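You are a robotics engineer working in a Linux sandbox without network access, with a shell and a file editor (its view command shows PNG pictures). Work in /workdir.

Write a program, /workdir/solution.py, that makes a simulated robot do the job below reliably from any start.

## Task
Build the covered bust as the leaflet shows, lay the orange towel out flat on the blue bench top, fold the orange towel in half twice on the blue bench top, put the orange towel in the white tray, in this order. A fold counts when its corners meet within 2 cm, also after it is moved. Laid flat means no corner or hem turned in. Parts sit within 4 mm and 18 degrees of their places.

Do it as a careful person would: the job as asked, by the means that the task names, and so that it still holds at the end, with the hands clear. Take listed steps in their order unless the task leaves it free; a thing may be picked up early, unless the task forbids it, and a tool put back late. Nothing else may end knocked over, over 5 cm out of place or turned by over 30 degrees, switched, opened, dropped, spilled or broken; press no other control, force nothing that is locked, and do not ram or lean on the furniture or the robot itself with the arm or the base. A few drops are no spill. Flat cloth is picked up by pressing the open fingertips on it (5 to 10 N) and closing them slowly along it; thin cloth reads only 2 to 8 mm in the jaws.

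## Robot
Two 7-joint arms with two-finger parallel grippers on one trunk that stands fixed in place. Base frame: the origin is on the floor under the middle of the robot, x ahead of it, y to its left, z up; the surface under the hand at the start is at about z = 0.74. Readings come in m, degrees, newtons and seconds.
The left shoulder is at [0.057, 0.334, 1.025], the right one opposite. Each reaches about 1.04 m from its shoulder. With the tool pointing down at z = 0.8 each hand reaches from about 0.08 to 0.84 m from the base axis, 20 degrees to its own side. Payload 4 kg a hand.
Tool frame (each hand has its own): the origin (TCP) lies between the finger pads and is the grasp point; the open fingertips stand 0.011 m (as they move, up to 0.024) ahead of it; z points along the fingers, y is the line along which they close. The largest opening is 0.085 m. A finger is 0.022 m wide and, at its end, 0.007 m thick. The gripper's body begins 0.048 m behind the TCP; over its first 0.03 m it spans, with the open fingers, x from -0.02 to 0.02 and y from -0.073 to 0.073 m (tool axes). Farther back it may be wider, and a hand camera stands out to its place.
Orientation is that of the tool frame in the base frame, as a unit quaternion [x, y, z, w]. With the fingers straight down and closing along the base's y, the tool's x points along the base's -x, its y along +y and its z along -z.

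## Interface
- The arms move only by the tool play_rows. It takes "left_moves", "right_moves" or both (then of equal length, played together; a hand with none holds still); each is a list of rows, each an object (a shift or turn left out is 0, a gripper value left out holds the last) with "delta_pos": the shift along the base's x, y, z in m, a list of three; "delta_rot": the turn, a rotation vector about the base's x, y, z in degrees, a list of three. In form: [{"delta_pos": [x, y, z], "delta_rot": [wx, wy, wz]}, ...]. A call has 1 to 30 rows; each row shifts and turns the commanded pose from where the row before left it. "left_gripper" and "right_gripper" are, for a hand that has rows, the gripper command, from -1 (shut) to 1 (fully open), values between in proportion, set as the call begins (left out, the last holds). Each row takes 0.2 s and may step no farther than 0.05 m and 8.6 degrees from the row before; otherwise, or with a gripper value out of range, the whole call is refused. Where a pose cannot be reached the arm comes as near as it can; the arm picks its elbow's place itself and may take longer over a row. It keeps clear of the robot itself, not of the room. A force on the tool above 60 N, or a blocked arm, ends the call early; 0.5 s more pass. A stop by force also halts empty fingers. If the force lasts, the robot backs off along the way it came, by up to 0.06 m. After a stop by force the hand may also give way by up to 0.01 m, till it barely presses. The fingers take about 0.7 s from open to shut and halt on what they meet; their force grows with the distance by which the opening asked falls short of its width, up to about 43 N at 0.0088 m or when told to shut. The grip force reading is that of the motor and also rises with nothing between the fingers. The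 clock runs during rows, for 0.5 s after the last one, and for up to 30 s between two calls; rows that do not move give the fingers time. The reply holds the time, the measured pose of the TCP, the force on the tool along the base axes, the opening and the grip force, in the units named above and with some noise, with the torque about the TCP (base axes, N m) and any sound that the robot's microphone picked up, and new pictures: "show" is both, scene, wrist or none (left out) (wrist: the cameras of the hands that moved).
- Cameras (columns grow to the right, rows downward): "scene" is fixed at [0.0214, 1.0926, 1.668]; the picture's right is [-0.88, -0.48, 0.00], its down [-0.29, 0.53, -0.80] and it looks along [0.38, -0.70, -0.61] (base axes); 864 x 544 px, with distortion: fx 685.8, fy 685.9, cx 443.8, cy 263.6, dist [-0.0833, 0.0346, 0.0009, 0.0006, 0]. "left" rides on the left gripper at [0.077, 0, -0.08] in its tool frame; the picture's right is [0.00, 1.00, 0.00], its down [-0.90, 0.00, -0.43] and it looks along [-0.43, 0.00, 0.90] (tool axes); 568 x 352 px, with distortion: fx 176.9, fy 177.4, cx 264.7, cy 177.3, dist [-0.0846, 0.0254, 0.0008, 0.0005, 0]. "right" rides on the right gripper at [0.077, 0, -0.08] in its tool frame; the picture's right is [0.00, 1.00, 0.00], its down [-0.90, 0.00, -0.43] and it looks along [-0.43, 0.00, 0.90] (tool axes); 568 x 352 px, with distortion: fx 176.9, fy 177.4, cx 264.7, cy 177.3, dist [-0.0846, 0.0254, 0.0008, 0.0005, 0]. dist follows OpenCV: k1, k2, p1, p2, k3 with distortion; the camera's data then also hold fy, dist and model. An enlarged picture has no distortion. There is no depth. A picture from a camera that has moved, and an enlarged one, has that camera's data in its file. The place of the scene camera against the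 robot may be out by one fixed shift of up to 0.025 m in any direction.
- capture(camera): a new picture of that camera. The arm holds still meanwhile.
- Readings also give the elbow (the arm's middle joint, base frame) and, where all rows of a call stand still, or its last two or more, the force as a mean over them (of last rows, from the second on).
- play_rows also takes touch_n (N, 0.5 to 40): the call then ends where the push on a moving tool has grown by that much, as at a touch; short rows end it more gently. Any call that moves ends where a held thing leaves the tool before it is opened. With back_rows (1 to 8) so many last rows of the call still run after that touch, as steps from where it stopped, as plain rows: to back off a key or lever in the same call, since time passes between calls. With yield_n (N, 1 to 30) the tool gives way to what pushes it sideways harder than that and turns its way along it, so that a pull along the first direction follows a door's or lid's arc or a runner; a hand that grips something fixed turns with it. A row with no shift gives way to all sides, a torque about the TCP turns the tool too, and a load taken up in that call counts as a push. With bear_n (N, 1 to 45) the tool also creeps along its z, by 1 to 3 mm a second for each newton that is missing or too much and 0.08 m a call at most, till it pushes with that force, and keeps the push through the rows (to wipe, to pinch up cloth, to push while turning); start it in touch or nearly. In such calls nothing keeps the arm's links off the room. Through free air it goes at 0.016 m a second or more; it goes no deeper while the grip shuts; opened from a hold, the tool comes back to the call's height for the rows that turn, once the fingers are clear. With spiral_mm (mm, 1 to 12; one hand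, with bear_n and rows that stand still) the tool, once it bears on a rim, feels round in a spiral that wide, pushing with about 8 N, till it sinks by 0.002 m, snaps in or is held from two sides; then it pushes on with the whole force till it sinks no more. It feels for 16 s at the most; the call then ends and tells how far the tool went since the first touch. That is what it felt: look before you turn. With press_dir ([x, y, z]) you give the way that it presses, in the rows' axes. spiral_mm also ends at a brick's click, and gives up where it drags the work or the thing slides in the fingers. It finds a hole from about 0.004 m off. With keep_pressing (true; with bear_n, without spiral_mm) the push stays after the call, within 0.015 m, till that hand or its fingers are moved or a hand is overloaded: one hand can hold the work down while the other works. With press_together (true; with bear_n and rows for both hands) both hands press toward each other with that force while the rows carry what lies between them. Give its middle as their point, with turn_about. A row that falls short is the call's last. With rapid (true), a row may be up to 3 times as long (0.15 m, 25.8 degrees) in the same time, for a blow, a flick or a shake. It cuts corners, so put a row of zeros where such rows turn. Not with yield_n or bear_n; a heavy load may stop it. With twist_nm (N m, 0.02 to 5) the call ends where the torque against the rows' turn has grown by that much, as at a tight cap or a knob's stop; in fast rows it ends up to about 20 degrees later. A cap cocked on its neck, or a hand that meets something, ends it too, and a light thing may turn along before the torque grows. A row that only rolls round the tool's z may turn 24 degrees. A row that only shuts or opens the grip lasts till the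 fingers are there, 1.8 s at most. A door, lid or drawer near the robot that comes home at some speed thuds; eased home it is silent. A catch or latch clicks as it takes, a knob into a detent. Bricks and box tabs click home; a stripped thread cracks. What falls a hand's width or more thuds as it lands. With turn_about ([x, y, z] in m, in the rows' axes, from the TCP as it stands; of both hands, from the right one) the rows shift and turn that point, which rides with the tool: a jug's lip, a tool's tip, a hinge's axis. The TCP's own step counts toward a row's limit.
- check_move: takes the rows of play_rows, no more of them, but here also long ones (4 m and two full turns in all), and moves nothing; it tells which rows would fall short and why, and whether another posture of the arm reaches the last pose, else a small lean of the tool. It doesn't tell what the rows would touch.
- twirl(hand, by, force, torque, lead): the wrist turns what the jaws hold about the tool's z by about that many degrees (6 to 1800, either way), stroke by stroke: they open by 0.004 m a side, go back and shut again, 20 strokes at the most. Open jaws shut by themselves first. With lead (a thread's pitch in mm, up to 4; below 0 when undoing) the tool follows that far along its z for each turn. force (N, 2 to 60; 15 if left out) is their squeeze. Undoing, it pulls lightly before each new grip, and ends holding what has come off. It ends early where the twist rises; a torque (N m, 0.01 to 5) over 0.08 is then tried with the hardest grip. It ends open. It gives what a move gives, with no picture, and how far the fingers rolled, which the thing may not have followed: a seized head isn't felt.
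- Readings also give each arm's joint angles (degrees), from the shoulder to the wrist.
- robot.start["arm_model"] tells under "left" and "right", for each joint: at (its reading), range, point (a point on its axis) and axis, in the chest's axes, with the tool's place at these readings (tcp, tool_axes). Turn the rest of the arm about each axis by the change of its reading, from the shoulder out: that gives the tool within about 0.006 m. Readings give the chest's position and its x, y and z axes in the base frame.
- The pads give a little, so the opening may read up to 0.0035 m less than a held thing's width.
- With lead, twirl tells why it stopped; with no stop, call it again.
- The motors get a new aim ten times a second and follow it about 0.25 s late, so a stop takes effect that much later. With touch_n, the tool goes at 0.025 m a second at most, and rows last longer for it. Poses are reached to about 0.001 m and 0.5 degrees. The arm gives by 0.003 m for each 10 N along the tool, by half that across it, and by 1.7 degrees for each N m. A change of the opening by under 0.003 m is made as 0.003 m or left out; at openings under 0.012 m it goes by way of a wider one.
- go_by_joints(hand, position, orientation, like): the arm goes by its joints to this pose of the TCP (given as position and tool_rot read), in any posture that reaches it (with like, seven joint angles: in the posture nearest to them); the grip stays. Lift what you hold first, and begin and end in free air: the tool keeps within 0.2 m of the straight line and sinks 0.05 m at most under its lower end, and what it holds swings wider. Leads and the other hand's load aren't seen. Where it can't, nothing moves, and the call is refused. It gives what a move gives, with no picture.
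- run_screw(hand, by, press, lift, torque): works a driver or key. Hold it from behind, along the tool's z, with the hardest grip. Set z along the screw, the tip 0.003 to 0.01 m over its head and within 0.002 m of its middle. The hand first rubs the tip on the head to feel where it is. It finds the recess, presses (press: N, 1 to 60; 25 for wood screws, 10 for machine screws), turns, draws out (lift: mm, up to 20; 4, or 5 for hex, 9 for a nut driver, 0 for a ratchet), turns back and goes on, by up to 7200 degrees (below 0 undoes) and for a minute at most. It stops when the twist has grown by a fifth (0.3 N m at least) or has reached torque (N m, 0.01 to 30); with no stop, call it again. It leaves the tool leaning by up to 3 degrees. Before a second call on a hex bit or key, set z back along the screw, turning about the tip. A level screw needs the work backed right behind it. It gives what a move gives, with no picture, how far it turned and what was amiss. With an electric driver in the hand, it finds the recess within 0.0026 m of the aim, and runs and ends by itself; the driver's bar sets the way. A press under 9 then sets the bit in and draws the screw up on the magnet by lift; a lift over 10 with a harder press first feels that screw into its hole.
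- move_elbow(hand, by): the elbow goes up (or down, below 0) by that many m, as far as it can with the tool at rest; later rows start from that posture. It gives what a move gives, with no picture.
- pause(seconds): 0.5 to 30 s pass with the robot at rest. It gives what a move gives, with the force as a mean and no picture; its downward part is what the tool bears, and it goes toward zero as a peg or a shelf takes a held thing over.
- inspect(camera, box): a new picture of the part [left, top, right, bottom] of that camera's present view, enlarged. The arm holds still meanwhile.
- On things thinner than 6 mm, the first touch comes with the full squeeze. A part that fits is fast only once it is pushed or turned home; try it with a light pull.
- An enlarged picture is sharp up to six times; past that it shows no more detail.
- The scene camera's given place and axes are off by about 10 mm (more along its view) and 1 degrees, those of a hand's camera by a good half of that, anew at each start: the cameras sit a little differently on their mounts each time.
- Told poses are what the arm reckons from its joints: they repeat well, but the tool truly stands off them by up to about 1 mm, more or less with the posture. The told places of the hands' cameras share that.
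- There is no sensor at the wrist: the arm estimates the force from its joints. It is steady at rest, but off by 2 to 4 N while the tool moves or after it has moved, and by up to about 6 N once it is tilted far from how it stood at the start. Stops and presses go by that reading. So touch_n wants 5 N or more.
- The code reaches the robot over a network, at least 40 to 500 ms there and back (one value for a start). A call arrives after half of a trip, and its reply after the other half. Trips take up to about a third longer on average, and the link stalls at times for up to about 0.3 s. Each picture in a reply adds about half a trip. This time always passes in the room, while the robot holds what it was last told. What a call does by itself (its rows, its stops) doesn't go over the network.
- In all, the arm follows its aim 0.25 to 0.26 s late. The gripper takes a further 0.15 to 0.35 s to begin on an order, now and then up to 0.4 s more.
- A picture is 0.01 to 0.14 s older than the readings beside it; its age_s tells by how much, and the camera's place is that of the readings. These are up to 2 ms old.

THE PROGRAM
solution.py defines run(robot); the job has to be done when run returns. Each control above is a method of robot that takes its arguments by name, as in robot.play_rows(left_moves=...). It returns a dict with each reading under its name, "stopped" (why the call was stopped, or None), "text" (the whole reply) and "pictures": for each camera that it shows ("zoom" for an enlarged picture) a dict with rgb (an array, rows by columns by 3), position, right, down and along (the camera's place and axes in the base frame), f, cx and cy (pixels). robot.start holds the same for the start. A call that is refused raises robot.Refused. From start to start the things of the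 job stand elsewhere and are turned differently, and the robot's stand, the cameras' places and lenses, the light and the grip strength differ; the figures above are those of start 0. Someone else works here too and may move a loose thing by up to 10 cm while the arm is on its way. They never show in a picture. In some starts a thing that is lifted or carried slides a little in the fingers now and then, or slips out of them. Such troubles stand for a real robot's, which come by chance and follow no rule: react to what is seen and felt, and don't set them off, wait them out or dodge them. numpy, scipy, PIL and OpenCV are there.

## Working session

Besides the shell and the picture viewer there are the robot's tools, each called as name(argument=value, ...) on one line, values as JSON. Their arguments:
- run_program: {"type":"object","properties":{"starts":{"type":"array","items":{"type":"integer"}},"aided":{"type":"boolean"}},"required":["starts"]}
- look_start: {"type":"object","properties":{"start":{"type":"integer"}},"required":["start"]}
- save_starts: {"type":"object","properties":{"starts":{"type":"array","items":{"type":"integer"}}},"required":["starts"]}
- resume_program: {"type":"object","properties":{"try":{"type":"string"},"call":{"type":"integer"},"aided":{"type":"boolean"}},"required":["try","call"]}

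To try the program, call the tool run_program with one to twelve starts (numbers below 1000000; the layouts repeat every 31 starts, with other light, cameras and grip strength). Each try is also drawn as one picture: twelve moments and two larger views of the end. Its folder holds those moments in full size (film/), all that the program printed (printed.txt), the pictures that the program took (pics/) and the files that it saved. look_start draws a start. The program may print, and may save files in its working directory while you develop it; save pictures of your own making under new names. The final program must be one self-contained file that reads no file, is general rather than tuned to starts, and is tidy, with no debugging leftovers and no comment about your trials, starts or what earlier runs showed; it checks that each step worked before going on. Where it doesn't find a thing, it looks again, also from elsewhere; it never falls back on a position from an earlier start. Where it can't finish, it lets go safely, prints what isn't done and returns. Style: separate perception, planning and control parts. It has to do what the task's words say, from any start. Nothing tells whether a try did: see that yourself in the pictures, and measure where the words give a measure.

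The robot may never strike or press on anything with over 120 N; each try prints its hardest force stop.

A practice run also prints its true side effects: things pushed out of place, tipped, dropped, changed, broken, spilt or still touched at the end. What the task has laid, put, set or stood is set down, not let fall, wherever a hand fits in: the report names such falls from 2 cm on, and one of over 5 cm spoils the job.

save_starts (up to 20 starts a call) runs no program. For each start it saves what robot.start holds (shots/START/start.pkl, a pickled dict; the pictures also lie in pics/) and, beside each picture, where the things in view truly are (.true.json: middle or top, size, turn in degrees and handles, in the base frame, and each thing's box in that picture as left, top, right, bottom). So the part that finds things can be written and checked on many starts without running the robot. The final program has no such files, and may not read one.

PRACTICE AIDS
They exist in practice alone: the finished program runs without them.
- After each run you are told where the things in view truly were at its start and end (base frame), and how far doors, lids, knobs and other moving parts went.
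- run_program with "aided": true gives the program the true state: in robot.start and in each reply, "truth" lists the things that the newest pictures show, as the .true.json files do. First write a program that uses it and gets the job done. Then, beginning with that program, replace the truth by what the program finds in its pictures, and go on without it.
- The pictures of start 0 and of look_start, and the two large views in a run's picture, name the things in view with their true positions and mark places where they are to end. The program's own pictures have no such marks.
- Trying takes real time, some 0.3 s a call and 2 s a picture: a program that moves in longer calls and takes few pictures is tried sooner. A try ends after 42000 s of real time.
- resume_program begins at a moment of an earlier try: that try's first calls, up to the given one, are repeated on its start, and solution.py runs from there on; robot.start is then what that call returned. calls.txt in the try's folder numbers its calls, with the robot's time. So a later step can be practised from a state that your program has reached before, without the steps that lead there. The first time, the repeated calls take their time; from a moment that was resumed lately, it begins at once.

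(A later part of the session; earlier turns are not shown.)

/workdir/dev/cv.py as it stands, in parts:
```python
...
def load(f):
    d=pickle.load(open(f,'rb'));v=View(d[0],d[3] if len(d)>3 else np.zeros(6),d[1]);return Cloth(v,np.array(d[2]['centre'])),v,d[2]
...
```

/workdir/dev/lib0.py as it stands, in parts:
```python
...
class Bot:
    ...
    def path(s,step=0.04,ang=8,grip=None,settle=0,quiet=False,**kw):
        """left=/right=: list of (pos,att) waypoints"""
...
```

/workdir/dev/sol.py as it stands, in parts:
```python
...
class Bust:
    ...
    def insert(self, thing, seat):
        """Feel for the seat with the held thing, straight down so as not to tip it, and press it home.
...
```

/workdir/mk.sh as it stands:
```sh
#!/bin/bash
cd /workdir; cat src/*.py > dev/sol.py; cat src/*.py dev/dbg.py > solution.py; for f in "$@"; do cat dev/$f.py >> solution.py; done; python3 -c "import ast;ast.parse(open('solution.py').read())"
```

run_program(starts=[0,3,5,12], aided=true)

```text
start 0: the program crashed; ended at 271 s after 227 calls; force stops 0; side effects: bu cover on the floor; picture: runs/022_start0/film.png
truly, at the start (base frame, m): walnut plinth middle [0.505, 0.332, 0.761], turned -121.0 degrees; grey bust neck middle [0.436, 0.429, 0.772], turned 59.0 degrees; grey bust head middle [0.427, 0.18, 0.773], turned -22.0 degrees; clear dust cover middle [0.668, 0.507, 0.825], turned 28.0 degrees; orange towel middle [0.556, -0.039, 0.758], its own corners [[0.532, 0.002, 0.741], [0.645, 0.035, 0.761], [0.614, -0.051, 0.775], [0.482, -0.156, 0.741]], 30% lying open; blue bench top top [0.72, 0.0, 0.74], turned -90.0 degrees; white tray top [0.56, -0.37, 0.744], turned -90.0 degrees; bust stand middle [0.665, 0.29, 0.757], turned -90.0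 degrees; white tray middle [0.56, -0.37, 0.755], turned -90.0 degrees
truly, at the end (base frame, m): walnut plinth middle [0.665, 0.267, 0.781], turned -90.0 degrees; grey bust neck middle [0.665, 0.272, 0.814], turned -89.0 degrees; grey bust head middle [0.665, 0.297, 0.863], turned -89.0 degrees; clear dust cover middle [-0.656, 0.228, 0.065], turned -147.0 degrees; orange towel middle [0.556, -0.039, 0.758], its own corners [[0.532, 0.002, 0.741], [0.645, 0.035, 0.761], [0.614, -0.051, 0.775], [0.482, -0.156, 0.741]], 30% lying open; blue bench top top [0.72, 0.0, 0.74], turned -90.0 degrees; white tray top [0.56, -0.37, 0.744], turned -90.0 degrees; white tray middle [0.56, -0.37, 0.755], turned -90.0 degrees; bust stand middle [0.665, 0.29, 0.757], turned -90.0 degrees
Traceback (most recent call last):
  File "solution.py", line 1672, in run
    S,A,P=setup(robot);A.go_home();T=Towel(P)
          ~~~~~^^^^^^^
  File "solution.py", line 1665, in setup
    if bust: Bust(P).build()
             ~~~~~~~~~~~~~^^
  File "solution.py", line 1236, in build
    self.add(self.order[len(built)], goal)
    ~~~~~~~~^^^^^^^^^^^^^^^^^^^^^^^^^^^^^^
  File "solution.py", line 1309, in add
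    self.locate(thing)
    ~~~~~~~~~~~^^^^^^^
  File "solution.py", line 1269, in locate
    raise Trouble(f"the {thing.name} was not found upright")
<run_path>.Trouble: the cover was not found upright

start 3: the program ran to its end; ended at 437 s after 248 calls; force stops 0; side effects: none; picture: runs/022_start3/film.png
truly, at the start (base frame, m): walnut plinth middle [0.504, 0.395, 0.761], turned -114.0 degrees; grey bust neck middle [0.469, 0.294, 0.772], turned 137.0 degrees; grey bust head middle [0.494, 0.187, 0.773], turned 116.0 degrees; clear dust cover middle [0.636, 0.362, 0.825], turned -97.0 degrees; orange towel middle [0.568, -0.152, 0.757], its own corners [[0.524, -0.119, 0.741], [0.623, -0.063, 0.752], [0.652, -0.154, 0.789], [0.509, -0.29, 0.741]], 34% lying open; blue bench top top [0.72, -0.1, 0.74], turned -90.0 degrees; white tray top [0.56, -0.47, 0.744], turned -90.0 degrees; bust stand middle [0.665, 0.19, 0.757], turned -90.0 degrees; white tray middle [0.56, -0.47, 0.755], turned -90.0 degrees; leaflet middle [0.859, -0.215, 0.873], turned -96.0 degrees
truly, at the end (base frame, m): walnut plinth middle [0.665, 0.168, 0.781], turned -91.0 degrees; grey bust neck middle [0.664, 0.174, 0.814], turned -92.0 degrees; grey bust head middle [0.664, 0.2, 0.863], turned -92.0 degrees; clear dust cover middle [0.665, 0.189, 0.839], turned -98.0 degrees; orange towel middle [0.505, -0.064, 0.748], its own corners [[0.515, 0.065, 0.741], [0.535, 0.064, 0.778], [0.479, -0.276, 0.741], [0.418, -0.077, 0.741]], 38% lying open; blue bench top top [0.72, -0.1, 0.74], turned -90.0 degrees; white tray top [0.56, -0.47, 0.744], turned -90.0 degrees

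start 5: the program ran to its end; ended at 497 s after 262 calls; force stops 0; side effects: none; picture: runs/022_start5/film.png
truly, at the start (base frame, m): walnut plinth middle [0.495, 0.329, 0.761], turned -165.0 degrees; grey bust neck middle [0.598, 0.328, 0.772], turned -34.0 degrees; grey bust head middle [0.536, 0.19, 0.773], turned 81.0 degrees; clear dust cover middle [0.644, 0.464, 0.825], turned -102.0 degrees; orange towel middle [0.654, -0.065, 0.758], its own corners [[0.619, -0.019, 0.741], [0.747, 0.034, 0.756], [0.72, -0.073, 0.77], [0.588, -0.175, 0.741]], 32% lying open; blue bench top top [0.77, -0.05, 0.74], turned -90.0 degrees; white tray top [0.61, -0.42, 0.744], turned -90.0 degrees; bust stand middle [0.715, 0.24, 0.757], turned -90.0 degrees; white tray middle [0.61, -0.42, 0.755], turned -90.0 degrees; leaflet middle [0.903, -0.102, 0.873], turned -82.0 degrees
truly, at the end (base frame, m): walnut plinth middle [0.715, 0.217, 0.781], turned -93.0 degrees; grey bust neck middle [0.715, 0.222, 0.814], turned -94.0 degrees; grey bust head middle [0.717, 0.248, 0.863], turned -95.0 degrees; clear dust cover middle [0.716, 0.238, 0.839], turned -104.0 degrees; orange towel middle [0.509, 0.05, 0.744], its own corners [[0.599, 0.171, 0.763], [0.589, 0.152, 0.741], [0.523, -0.153, 0.747], [0.453, -0.106, 0.743]], 55% lying open; blue bench top top [0.77, -0.05, 0.74], turned -90.0 degrees; white tray top [0.61, -0.42, 0.744], turned -90.0 degrees; white tray middle [0.61, -0.42, 0.755], turned -90.0 degrees

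start 12: the program ran to its end; ended at 517 s after 251 calls; force stops 0; side effects: none; picture: runs/022_start12/film.png
truly, at the start (base frame, m): walnut plinth middle [0.419, 0.492, 0.761], turned -64.0 degrees; grey bust neck middle [0.528, 0.168, 0.772], turned 89.0 degrees; grey bust head middle [0.481, 0.315, 0.773], turned -29.0 degrees; clear dust cover middle [0.592, 0.48, 0.825], turned -163.0 degrees; orange towel middle [0.557, -0.023, 0.758], its own corners [[0.512, 0.022, 0.741], [0.629, 0.066, 0.753], [0.609, -0.052, 0.789], [0.476, -0.15, 0.741]], 32% lying open; blue bench top top [0.67, 0.0, 0.74], turned -90.0 degrees; white tray top [0.51, -0.37, 0.744], turned -90.0 degrees; bust stand middle [0.615, 0.29, 0.757], turned -90.0 degrees
truly, at the end (base frame, m): walnut plinth middle [0.615, 0.268, 0.781], turned -90.0 degrees; grey bust neck middle [0.615, 0.274, 0.814], turned -91.0 degrees; grey bust head middle [0.615, 0.3, 0.863], turned -91.0 degrees; clear dust cover middle [0.614, 0.291, 0.839], turned -164.0 degrees; orange towel middle [0.429, 0.089, 0.748], its own corners [[0.487, -0.114, 0.741], [0.369, -0.068, 0.747], [0.499, 0.253, 0.744], [0.406, 0.153, 0.748]], 45% lying open; blue bench top top [0.67, 0.0, 0.74], turned -90.0 degrees; white tray top [0.51, -0.37, 0.744], turned -90.0 degrees; white tray middle [0.51, -0.37, 0.755], turned -90.0 degrees
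```

```bash
cd /workdir; grep -n -A12 "sight cover" runs/022_start0/log.txt | cut -c1-170 | head -24; for s in 3 5 12; do echo == $s; sed -n '/BUST DONE/,$p' runs/022_start$s/log.txt | sed 's/| w .*//; s/array//g; s/\[\[0.*\]\] open/open/; s/np.float64//g' | cut -c1-200; done; python3 dev/cv.py 7 0.56 runs/022_start{3,5,12}/top*.pkl
```

```text
55:#121 t177 sight cover true-est [ 0.8 -0.9] z 0 yaw 0.0 tilt 0 | w 84.8 F [-1.0, -0.5, 0.7] j7 92
56-#121 t177 grasp [45.  0.  0.] gap 0.093 | w 84.8 F [-1.0, -0.5, 0.7] j7 92
57-#123 t181 bare cover 0.00 | w 60.1 F [0.0, -1.1, -0.3] j7 138
58-#126 t187 gripped | w 27.7 F [-0.4, -1.2, 1.2] j7 137
59-  STOP 189.3 stopped in row 9 (left hand): the held thing left the tool
60-#127 t189 travel short (array([0.7, 0.3, 1.1]), array([44.,  0.,  0.])) (array([0.7, 0.5, 1.1]), array([44.9,  1.7,  0.4])) [-19.5, 50.3, -34.6, 24.9, 27.7, 106.5, 140
61-#127 t189 carried False | w 0.0 F [-0.3, 0.8, 1.4] j7 140
62-#127 t189 LOST | w 0.0 F [-0.3, 0.8, 1.4] j7 140
63-#130 t194 sight stand true-est [ 0.5 -0.3] z 0 yaw 90.0 tilt 0 | w 85.1 F [-0.5, -1.1, 1.3] j7 128
64-#130 t194 nose None | w 85.1 F [-0.5, -1.1, 1.3] j7 128
65-#130 t194 seated head 1.00 | w 85.1 F [-0.5, -1.1, 1.3] j7 128
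66-#130 t194 peg None | w 85.1 F [-0.5, -1.1, 1.3] j7 128
67:#132 t197 sight cover None | w 85.1 F [-0.4, -2.4, 0.5] j7 92
68:#134 t199 sight cover None | w 85.1 F [-0.2, -1.4, 0.8] j7 92
69-#165 t225 surveyed cover None | w 85.1 F [1.8, -1.5, 0.3] j7 91
70-#196 t248 surveyed cover None | w 85.1 F [0.1, -0.7, 1.5] j7 91
71-#227 t271 surveyed cover None | w 85.1 F [-0.1, -0.9, 0.8] j7 91
== 3
#134 BUST DONE
#137 t212 site Site(front=(0.365), middle=(-0.11499999999999982)) 
#139 t215 VIEW1 open 0.34 top 0.793 area 0.38 whole True misfit 29 sides [118.9 227.  185.1 228. ]
#139 t215 pairs [] 
#149 t228 pinched [('right', ([-216.7,   -0. ,    0. ]), 0.0024, ([0.5, 0.2, 1.7]))] 
#153 t244 trailed right True 0.0024 
#157 t250 VIEW2 open 0.54 top 0.786 area 0.62 whole True misfit 76 sides [137.3 395.2 294.6 285.5]
#157 t250 pairs [(0.55, ([584.8, -85.2]), ([ 470.6, -277.9]))] 
#167 t267 pinched [('left', ([250.9,  -0. ,  -0. ]), 0.0024, ([ 1.7, -1.2,  2.3])), ('right', ([-142.3,   -0. ,   -0. ]), 0.0024, ([0.6, 0.9, 2. ]))] 
#171 t274 stretched 0.240 [0.7 5.4] [0.0024, 0.0024] 
#173 t283 laid flips False backward False True 
#178 t293 VIEW3 open 0.94 top 0.755 area 1.02 whole True misfit 18 sides [313.9 278.6 366.2 267.2]
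#178 t293 pairs [] 
#188 t310 pinched [('left', ([140.,  -0.,   0.]), 0.002, ([1.9, 1.1, 2.2]))] 
  STOP 325.0 stopped in row 29 (left hand): the held thing left the tool
#191 t325 trailed left False 0.0 
#195 t333 VIEW4 open 0.37 top 0.776 area 0.40 whole True misfit inf sides [ 43.9 430.8 161.1 448.4]
#195 t333 pairs [] 
#205 t346 pinched [('right', ([-122.1,   -0. ,   -0. ]), 0.0027, ([ 1.6, -1.1,  2.6]))] 
#209 t362 trailed right True 0.0027 
#213 t368 VIEW5 open 0.54 top 0.766 area 0.62 whole True misfit 27 sides [335.1 186.4 372.9 126.6]
#213 t368 pairs [] 
#223 t385 pinched [('left', ([213.2,  -0. ,  -0. ]), 0.0015, ([ 0.6, -0. ,  3. ]))] 
  STOP 394.6 stopped in row 5 (left hand): the held thing left the tool
#226 t395 trailed left False 0.0 
#230 t401 VIEW6 open 0.22 top 0.817 area 0.25 whole True misfit 30 sides [170.6 137.7 163.  151.9]
#230 t401 pairs [] 
#240 t415 pinched [('right', ([-196.1,   -0. ,    0. ]), 0.002, ([0.8, 0.3, 3.6]))] 
#244 t431 trailed right True 0.0009 
the towel could not be laid out flat
#248 t437 VIEW7 open 0.38 top 0.778 area 0.42 whole True misfit 65 sides [236.7 227.  427.  120.2]
== 5
#151 BUST DONE
#154 t265 site Site(front=(0.41500000000000004), middle=(-0.06499999999999978)) 
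#156 t269 VIEW1 open 0.32 top 0.803 area 0.36 whole True misfit 44 sides [211.3 161.1 191.9 177.8]
#156 t269 pairs [] 
#166 t284 pinched [('right', ([-222.8,   -0. ,    0. ]), 0.0031, ([1. , 0.3, 2.1]))] 
#170 t300 trailed right True 0.0031 
#174 t306 VIEW2 open 0.47 top 0.783 area 0.53 whole True misfit 57 sides [172.5 416.2 197.2 280.3]
#174 t306 pairs [] 
#184 t324 pinched [('left', ([144.7,  -0. ,   0. ]), 0.0025, ([1.3, 0.6, 1.3]))] 
#187 t338 trailed left True 0.0025 
#191 t344 VIEW3 open 0.47 top 0.781 area 0.54 whole True misfit 36 sides [214.1 312.4 106.3 395.1]
#191 t344 pairs [] 
#201 t359 pinched [('left', ([176.2,  -0. ,   0. ]), 0.0025, ([0.9, 0.2, 1.2]))] 
#205 t375 trailed left True 0.0025 
#209 t382 VIEW4 open 0.52 top 0.773 area 0.59 whole True misfit 132 sides [216.2 187.2 281.6 538.2]
#209 t382 pairs [] 
#219 t397 pinched [('left', ([257.3,  -0. ,  -0. ]), 0.0031, ([-0.3, -0.9,  2.1]))] 
#222 t412 trailed left True 0.0028 
#226 t418 VIEW5 open 0.37 top 0.771 area 0.42 whole True misfit 60 sides [136.9 302.5 159.8 415.5]
#226 t418 pairs [] 
#236 t436 pinched [('left', ([64.,  0.,  0.]), 0.0019, ([ 2.6, -1.5,  2.2]))] 
#239 t450 trailed left True 0.0019 
#243 t457 VIEW6 open 0.42 top 0.771 area 0.48 whole True misfit 50 sides [187.5 243.4 163.4 392.3]
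#243 t457 pairs [] 
#254 t474 pinched [('left', ([47.1,  0. ,  0. ]), 0.0068, ([ 2. , -2.2,  2.1]))] 
#258 t490 trailed left True 0.0037 
the towel could not be laid out flat
#262 t497 VIEW7 open 0.55 top 0.766 area 0.63 whole True misfit 29 sides [392.5 169.9 321.9 165. ]
== 12
#131 BUST DONE
#134 t244 site Site(front=(0.315), middle=(-0.014999999999999736)) 
#136 t247 VIEW1 open 0.32 top 0.795 area 0.37 whole True misfit 30 sides [106.3 249.5 190.8 220.5]
#136 t247 pairs [] 
#146 t264 pinched [('right', ([-223.1,   -0. ,    0. ]), 0.0029, ([0.9, 0.2, 1.9]))] 
#150 t281 trailed right True 0.0029 
#154 t289 VIEW2 open 0.56 top 0.778 area 0.64 whole True misfit 45 sides [141.1 408.9 226.1 305.7]
#154 t289 pairs [(0.53, ([529.6,   4. ]), ([ 420. , -177.6]))] 
#163 t306 pinched [('left', ([254.3,  -0. ,  -0. ]), 0.0025, ([ 1.7, -0.9,  2. ])), ('right', ([-148.4,   -0. ,   -0. ]), 0.0029, ([ 1.2, -1. ,  1.9]))] 
#170 t319 stretched 0.252 [ 1.4  0.6 -0.9  0.2  5.2] [0.0025, 0.0025] 
#172 t328 laid flips False backward False True 
#177 t339 VIEW3 open 0.92 top 0.756 area 0.99 whole True misfit 12 sides [320.  274.3 327.2 274.1]
#177 t339 pairs [] 
#187 t361 pinched [('left', ([222.8,  -0. ,  -0. ]), 0.0025, ([-0.2,  0.1,  1.8]))] 
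#190 t377 trailed left True 0.0025 
#194 t383 VIEW4 open 0.6 top 0.779 area 0.70 whole True misfit 83 sides [335.8 320.  180.7 343. ]
#194 t383 pairs [] 
#205 t405 pinched [('left', ([-1.5,  0. , -0. ]), 0.0029, ([ 0.4, -2.1,  2.4]))] 
#210 t423 trailed left True 0.0025 
#214 t430 VIEW5 open 0.55 top 0.779 area 0.63 whole True misfit 62 sides [212.2 264.7 197.2 436.5]
#214 t430 pairs [] 
#225 t451 pinched [('left', ([18.3,  0. ,  0. ]), 0.0029, ([ 0.6, -1.6,  1.9]))] 
#230 t469 trailed left True 0.0029 
#234 t476 VIEW6 open 0.6 top 0.779 area 0.69 whole True misfit 35 sides [256.5 251.1 189.1 389.2]
#234 t476 pairs [] 
#244 t495 pinched [('left', ([60.7,  0. ,  0. ]), 0.0036, ([ 1.8, -1. ,  2.6]))] 
#247 t510 trailed left True 0.0029 
the towel could not be laid out flat
#251 t517 VIEW7 open 0.45 top 0.78 area 0.50 whole True misfit 26 sides [352.4 199.2 387.9  74.2]
```

View /workdir/view/a.png

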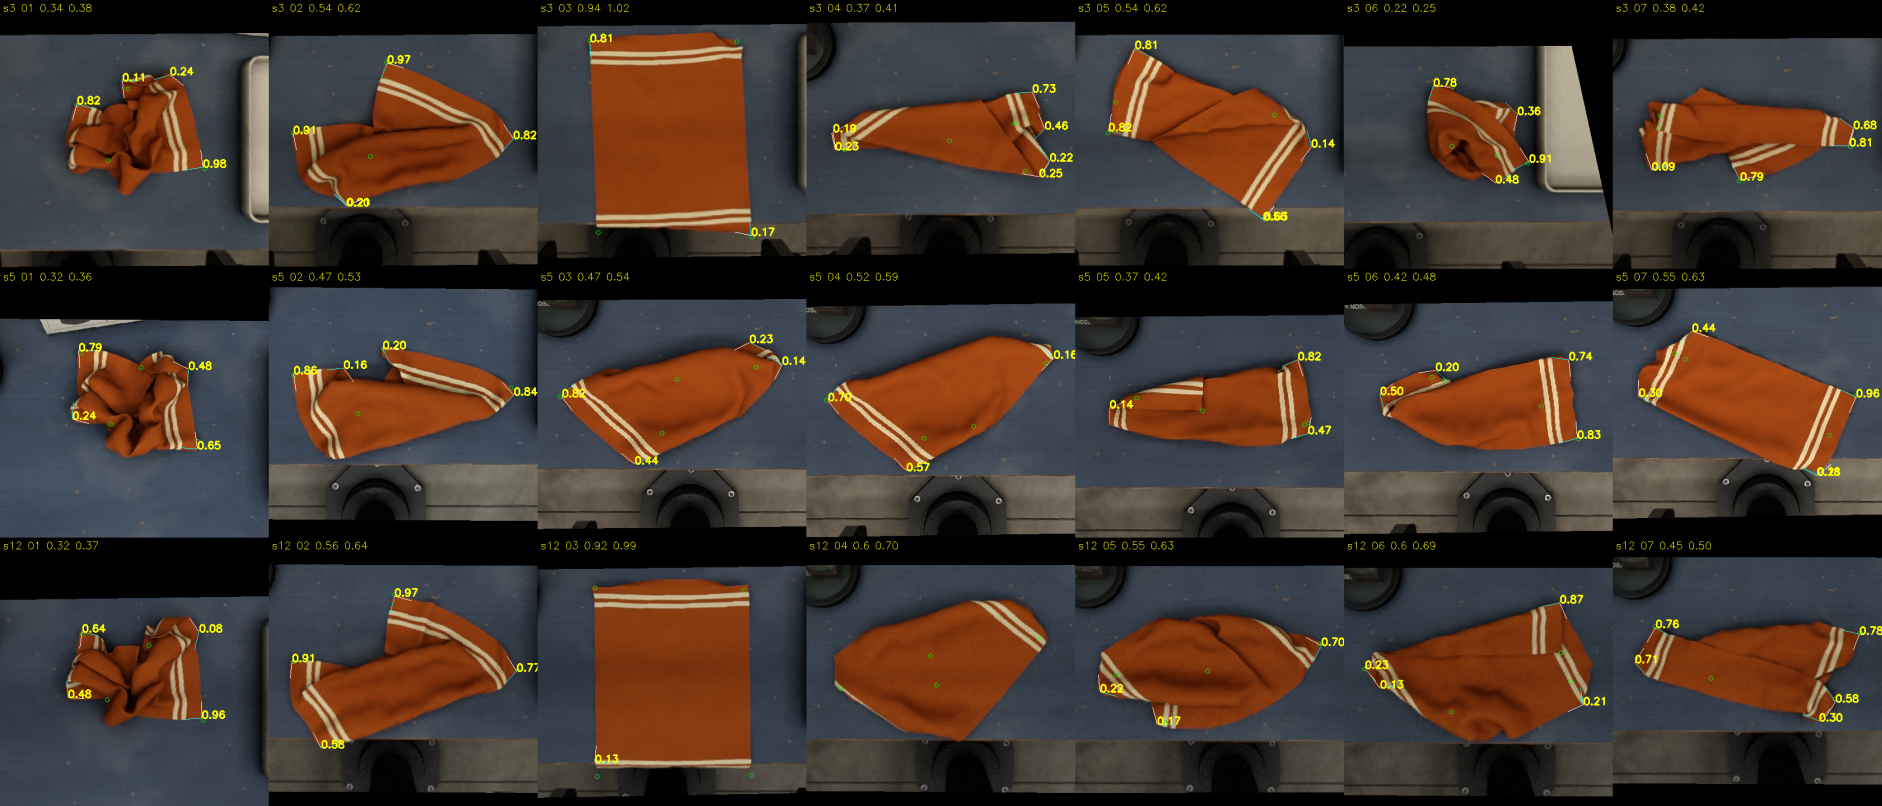

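```bash
cd /workdir
grep -h "VIEW3" runs/022_start{3,12}/log.txt | cut -c1-200; cat tools/tab2.py | head -20; python3 - <<'EOF'
import sys;sys.path.insert(0,'tools')
import json,glob,numpy as np
def truth(s):
    T={}
    for f in glob.glob(f'shots/{s}/pics/*.true.json'):
        d=json.load(open(f));d=d if isinstance(d,list) else d.get('things',d)
        for t in d: T[t['name']+('_top' if 'top' in t else '')]=t
    return T
print(truth(3)['leaflet']);print(truth(3)['orange towel'])
for s in range(31):
    T=truth(s);b=np.array(T['white tray']['centre'][:2])+[.16,.37];L=T.get('leaflet')
    print(s,b.round(2),None if L is None else ((np.array(L['centre'][:2])-b).round(3),L['yaw']),end=' | ')
EOF
```

```text
#178 t293 VIEW3 [[0.341, -0.274, 0.73], [0.348, 0.001, 0.711], [0.691, 0.016, 0.741], [0.689, -0.246, 0.741]] open 0.94 top 0.755 area 1.02 whole True misfit 18 sides [313.9 278.6 366.2 267.2]
#177 t339 VIEW3 [[0.293, -0.156, 0.706], [0.291, 0.12, 0.706], [0.628, 0.124, 0.742], [0.623, -0.142, 0.741]] open 0.92 top 0.756 area 0.99 whole True misfit 12 sides [320.  274.3 327.2 274.1]
import json,pickle,glob,numpy as np
def truth(s):
    th={}
    for c in ['scene','left','right']:
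        for t in json.load(open(f'/workdir/shots/{s}/pics/000_{c}.true.json'))['things']:
            th[t['name']+('_top' if 'top' in t else '')]=t
    return th
if __name__=='__main__':
  for s in range(31):
    th=truth(s)
    b=np.array(th['bust stand']['centre'])-[-0.055,0.29,0.017]
    o=f'{s:2d} b{b[0]:.2f},{b[1]:+.2f},{b[2]:.2f} '
    for k,n in [('bust stand','st'),('white tray','tr'),('clear dust cover','cv'),('walnut plinth','pl'),('grey bust neck','nk'),('grey bust head','hd'),('orange towel','tw'),('leaflet','lf')]:
        if k in th:
            t=th[k];c=np.array(t['centre'])-b
            o+=f"{n} {c[0]:+.2f},{c[1]:+.2f}"+(f",{t['yaw']:+4.0f}" if n in('st','tr','lf','pl','nk','hd') else '')+'|'
        else: o+=n+' -|'
    print(o)
{'name': 'leaflet', 'centre': [0.859, -0.215, 0.873], 'size': [0.42, 0.193, 0.265], 'yaw': -96.0, 'tilt': 0, 'foot_top_z': [0.74, 1.005], 'box': [-359, 228, 188, 547]}
{'name': 'orange towel', 'centre': [0.568, -0.152, 0.757], 'corners': [[0.669, -0.237, 0.743], [0.623, -0.063, 0.752], [0.502, -0.058, 0.744], [0.509, -0.29, 0.741]], 'top_z': 0.793, 'own_corners': [[0.524, -0.119, 0.741], [0.623, -0.063, 0.752], [0.652, -0.154, 0.789], [0.509, -0.29, 0.741]], 'lies_open': 0.34, 'box': [33, 129, 142, 211]}
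0 [0.72 0.  ] None | 1 [ 0.72 -0.15] (array([ 0.156, -0.068]), -78.0) | 2 [ 0.77 -0.15] None | 3 [ 0.72 -0.1 ] (array([ 0.139, -0.115]), -96.0) | 4 [ 0.77 -0.05] None | 5 [ 0.77 -0.05] (array([ 0.133, -0.052]), -82.0) | 6 [0.72 0.  ] None | 7 [0.67 0.05] None | Traceback (most recent call last):
  File "<stdin>", line 11, in <module>
KeyError: 'white tray'
```

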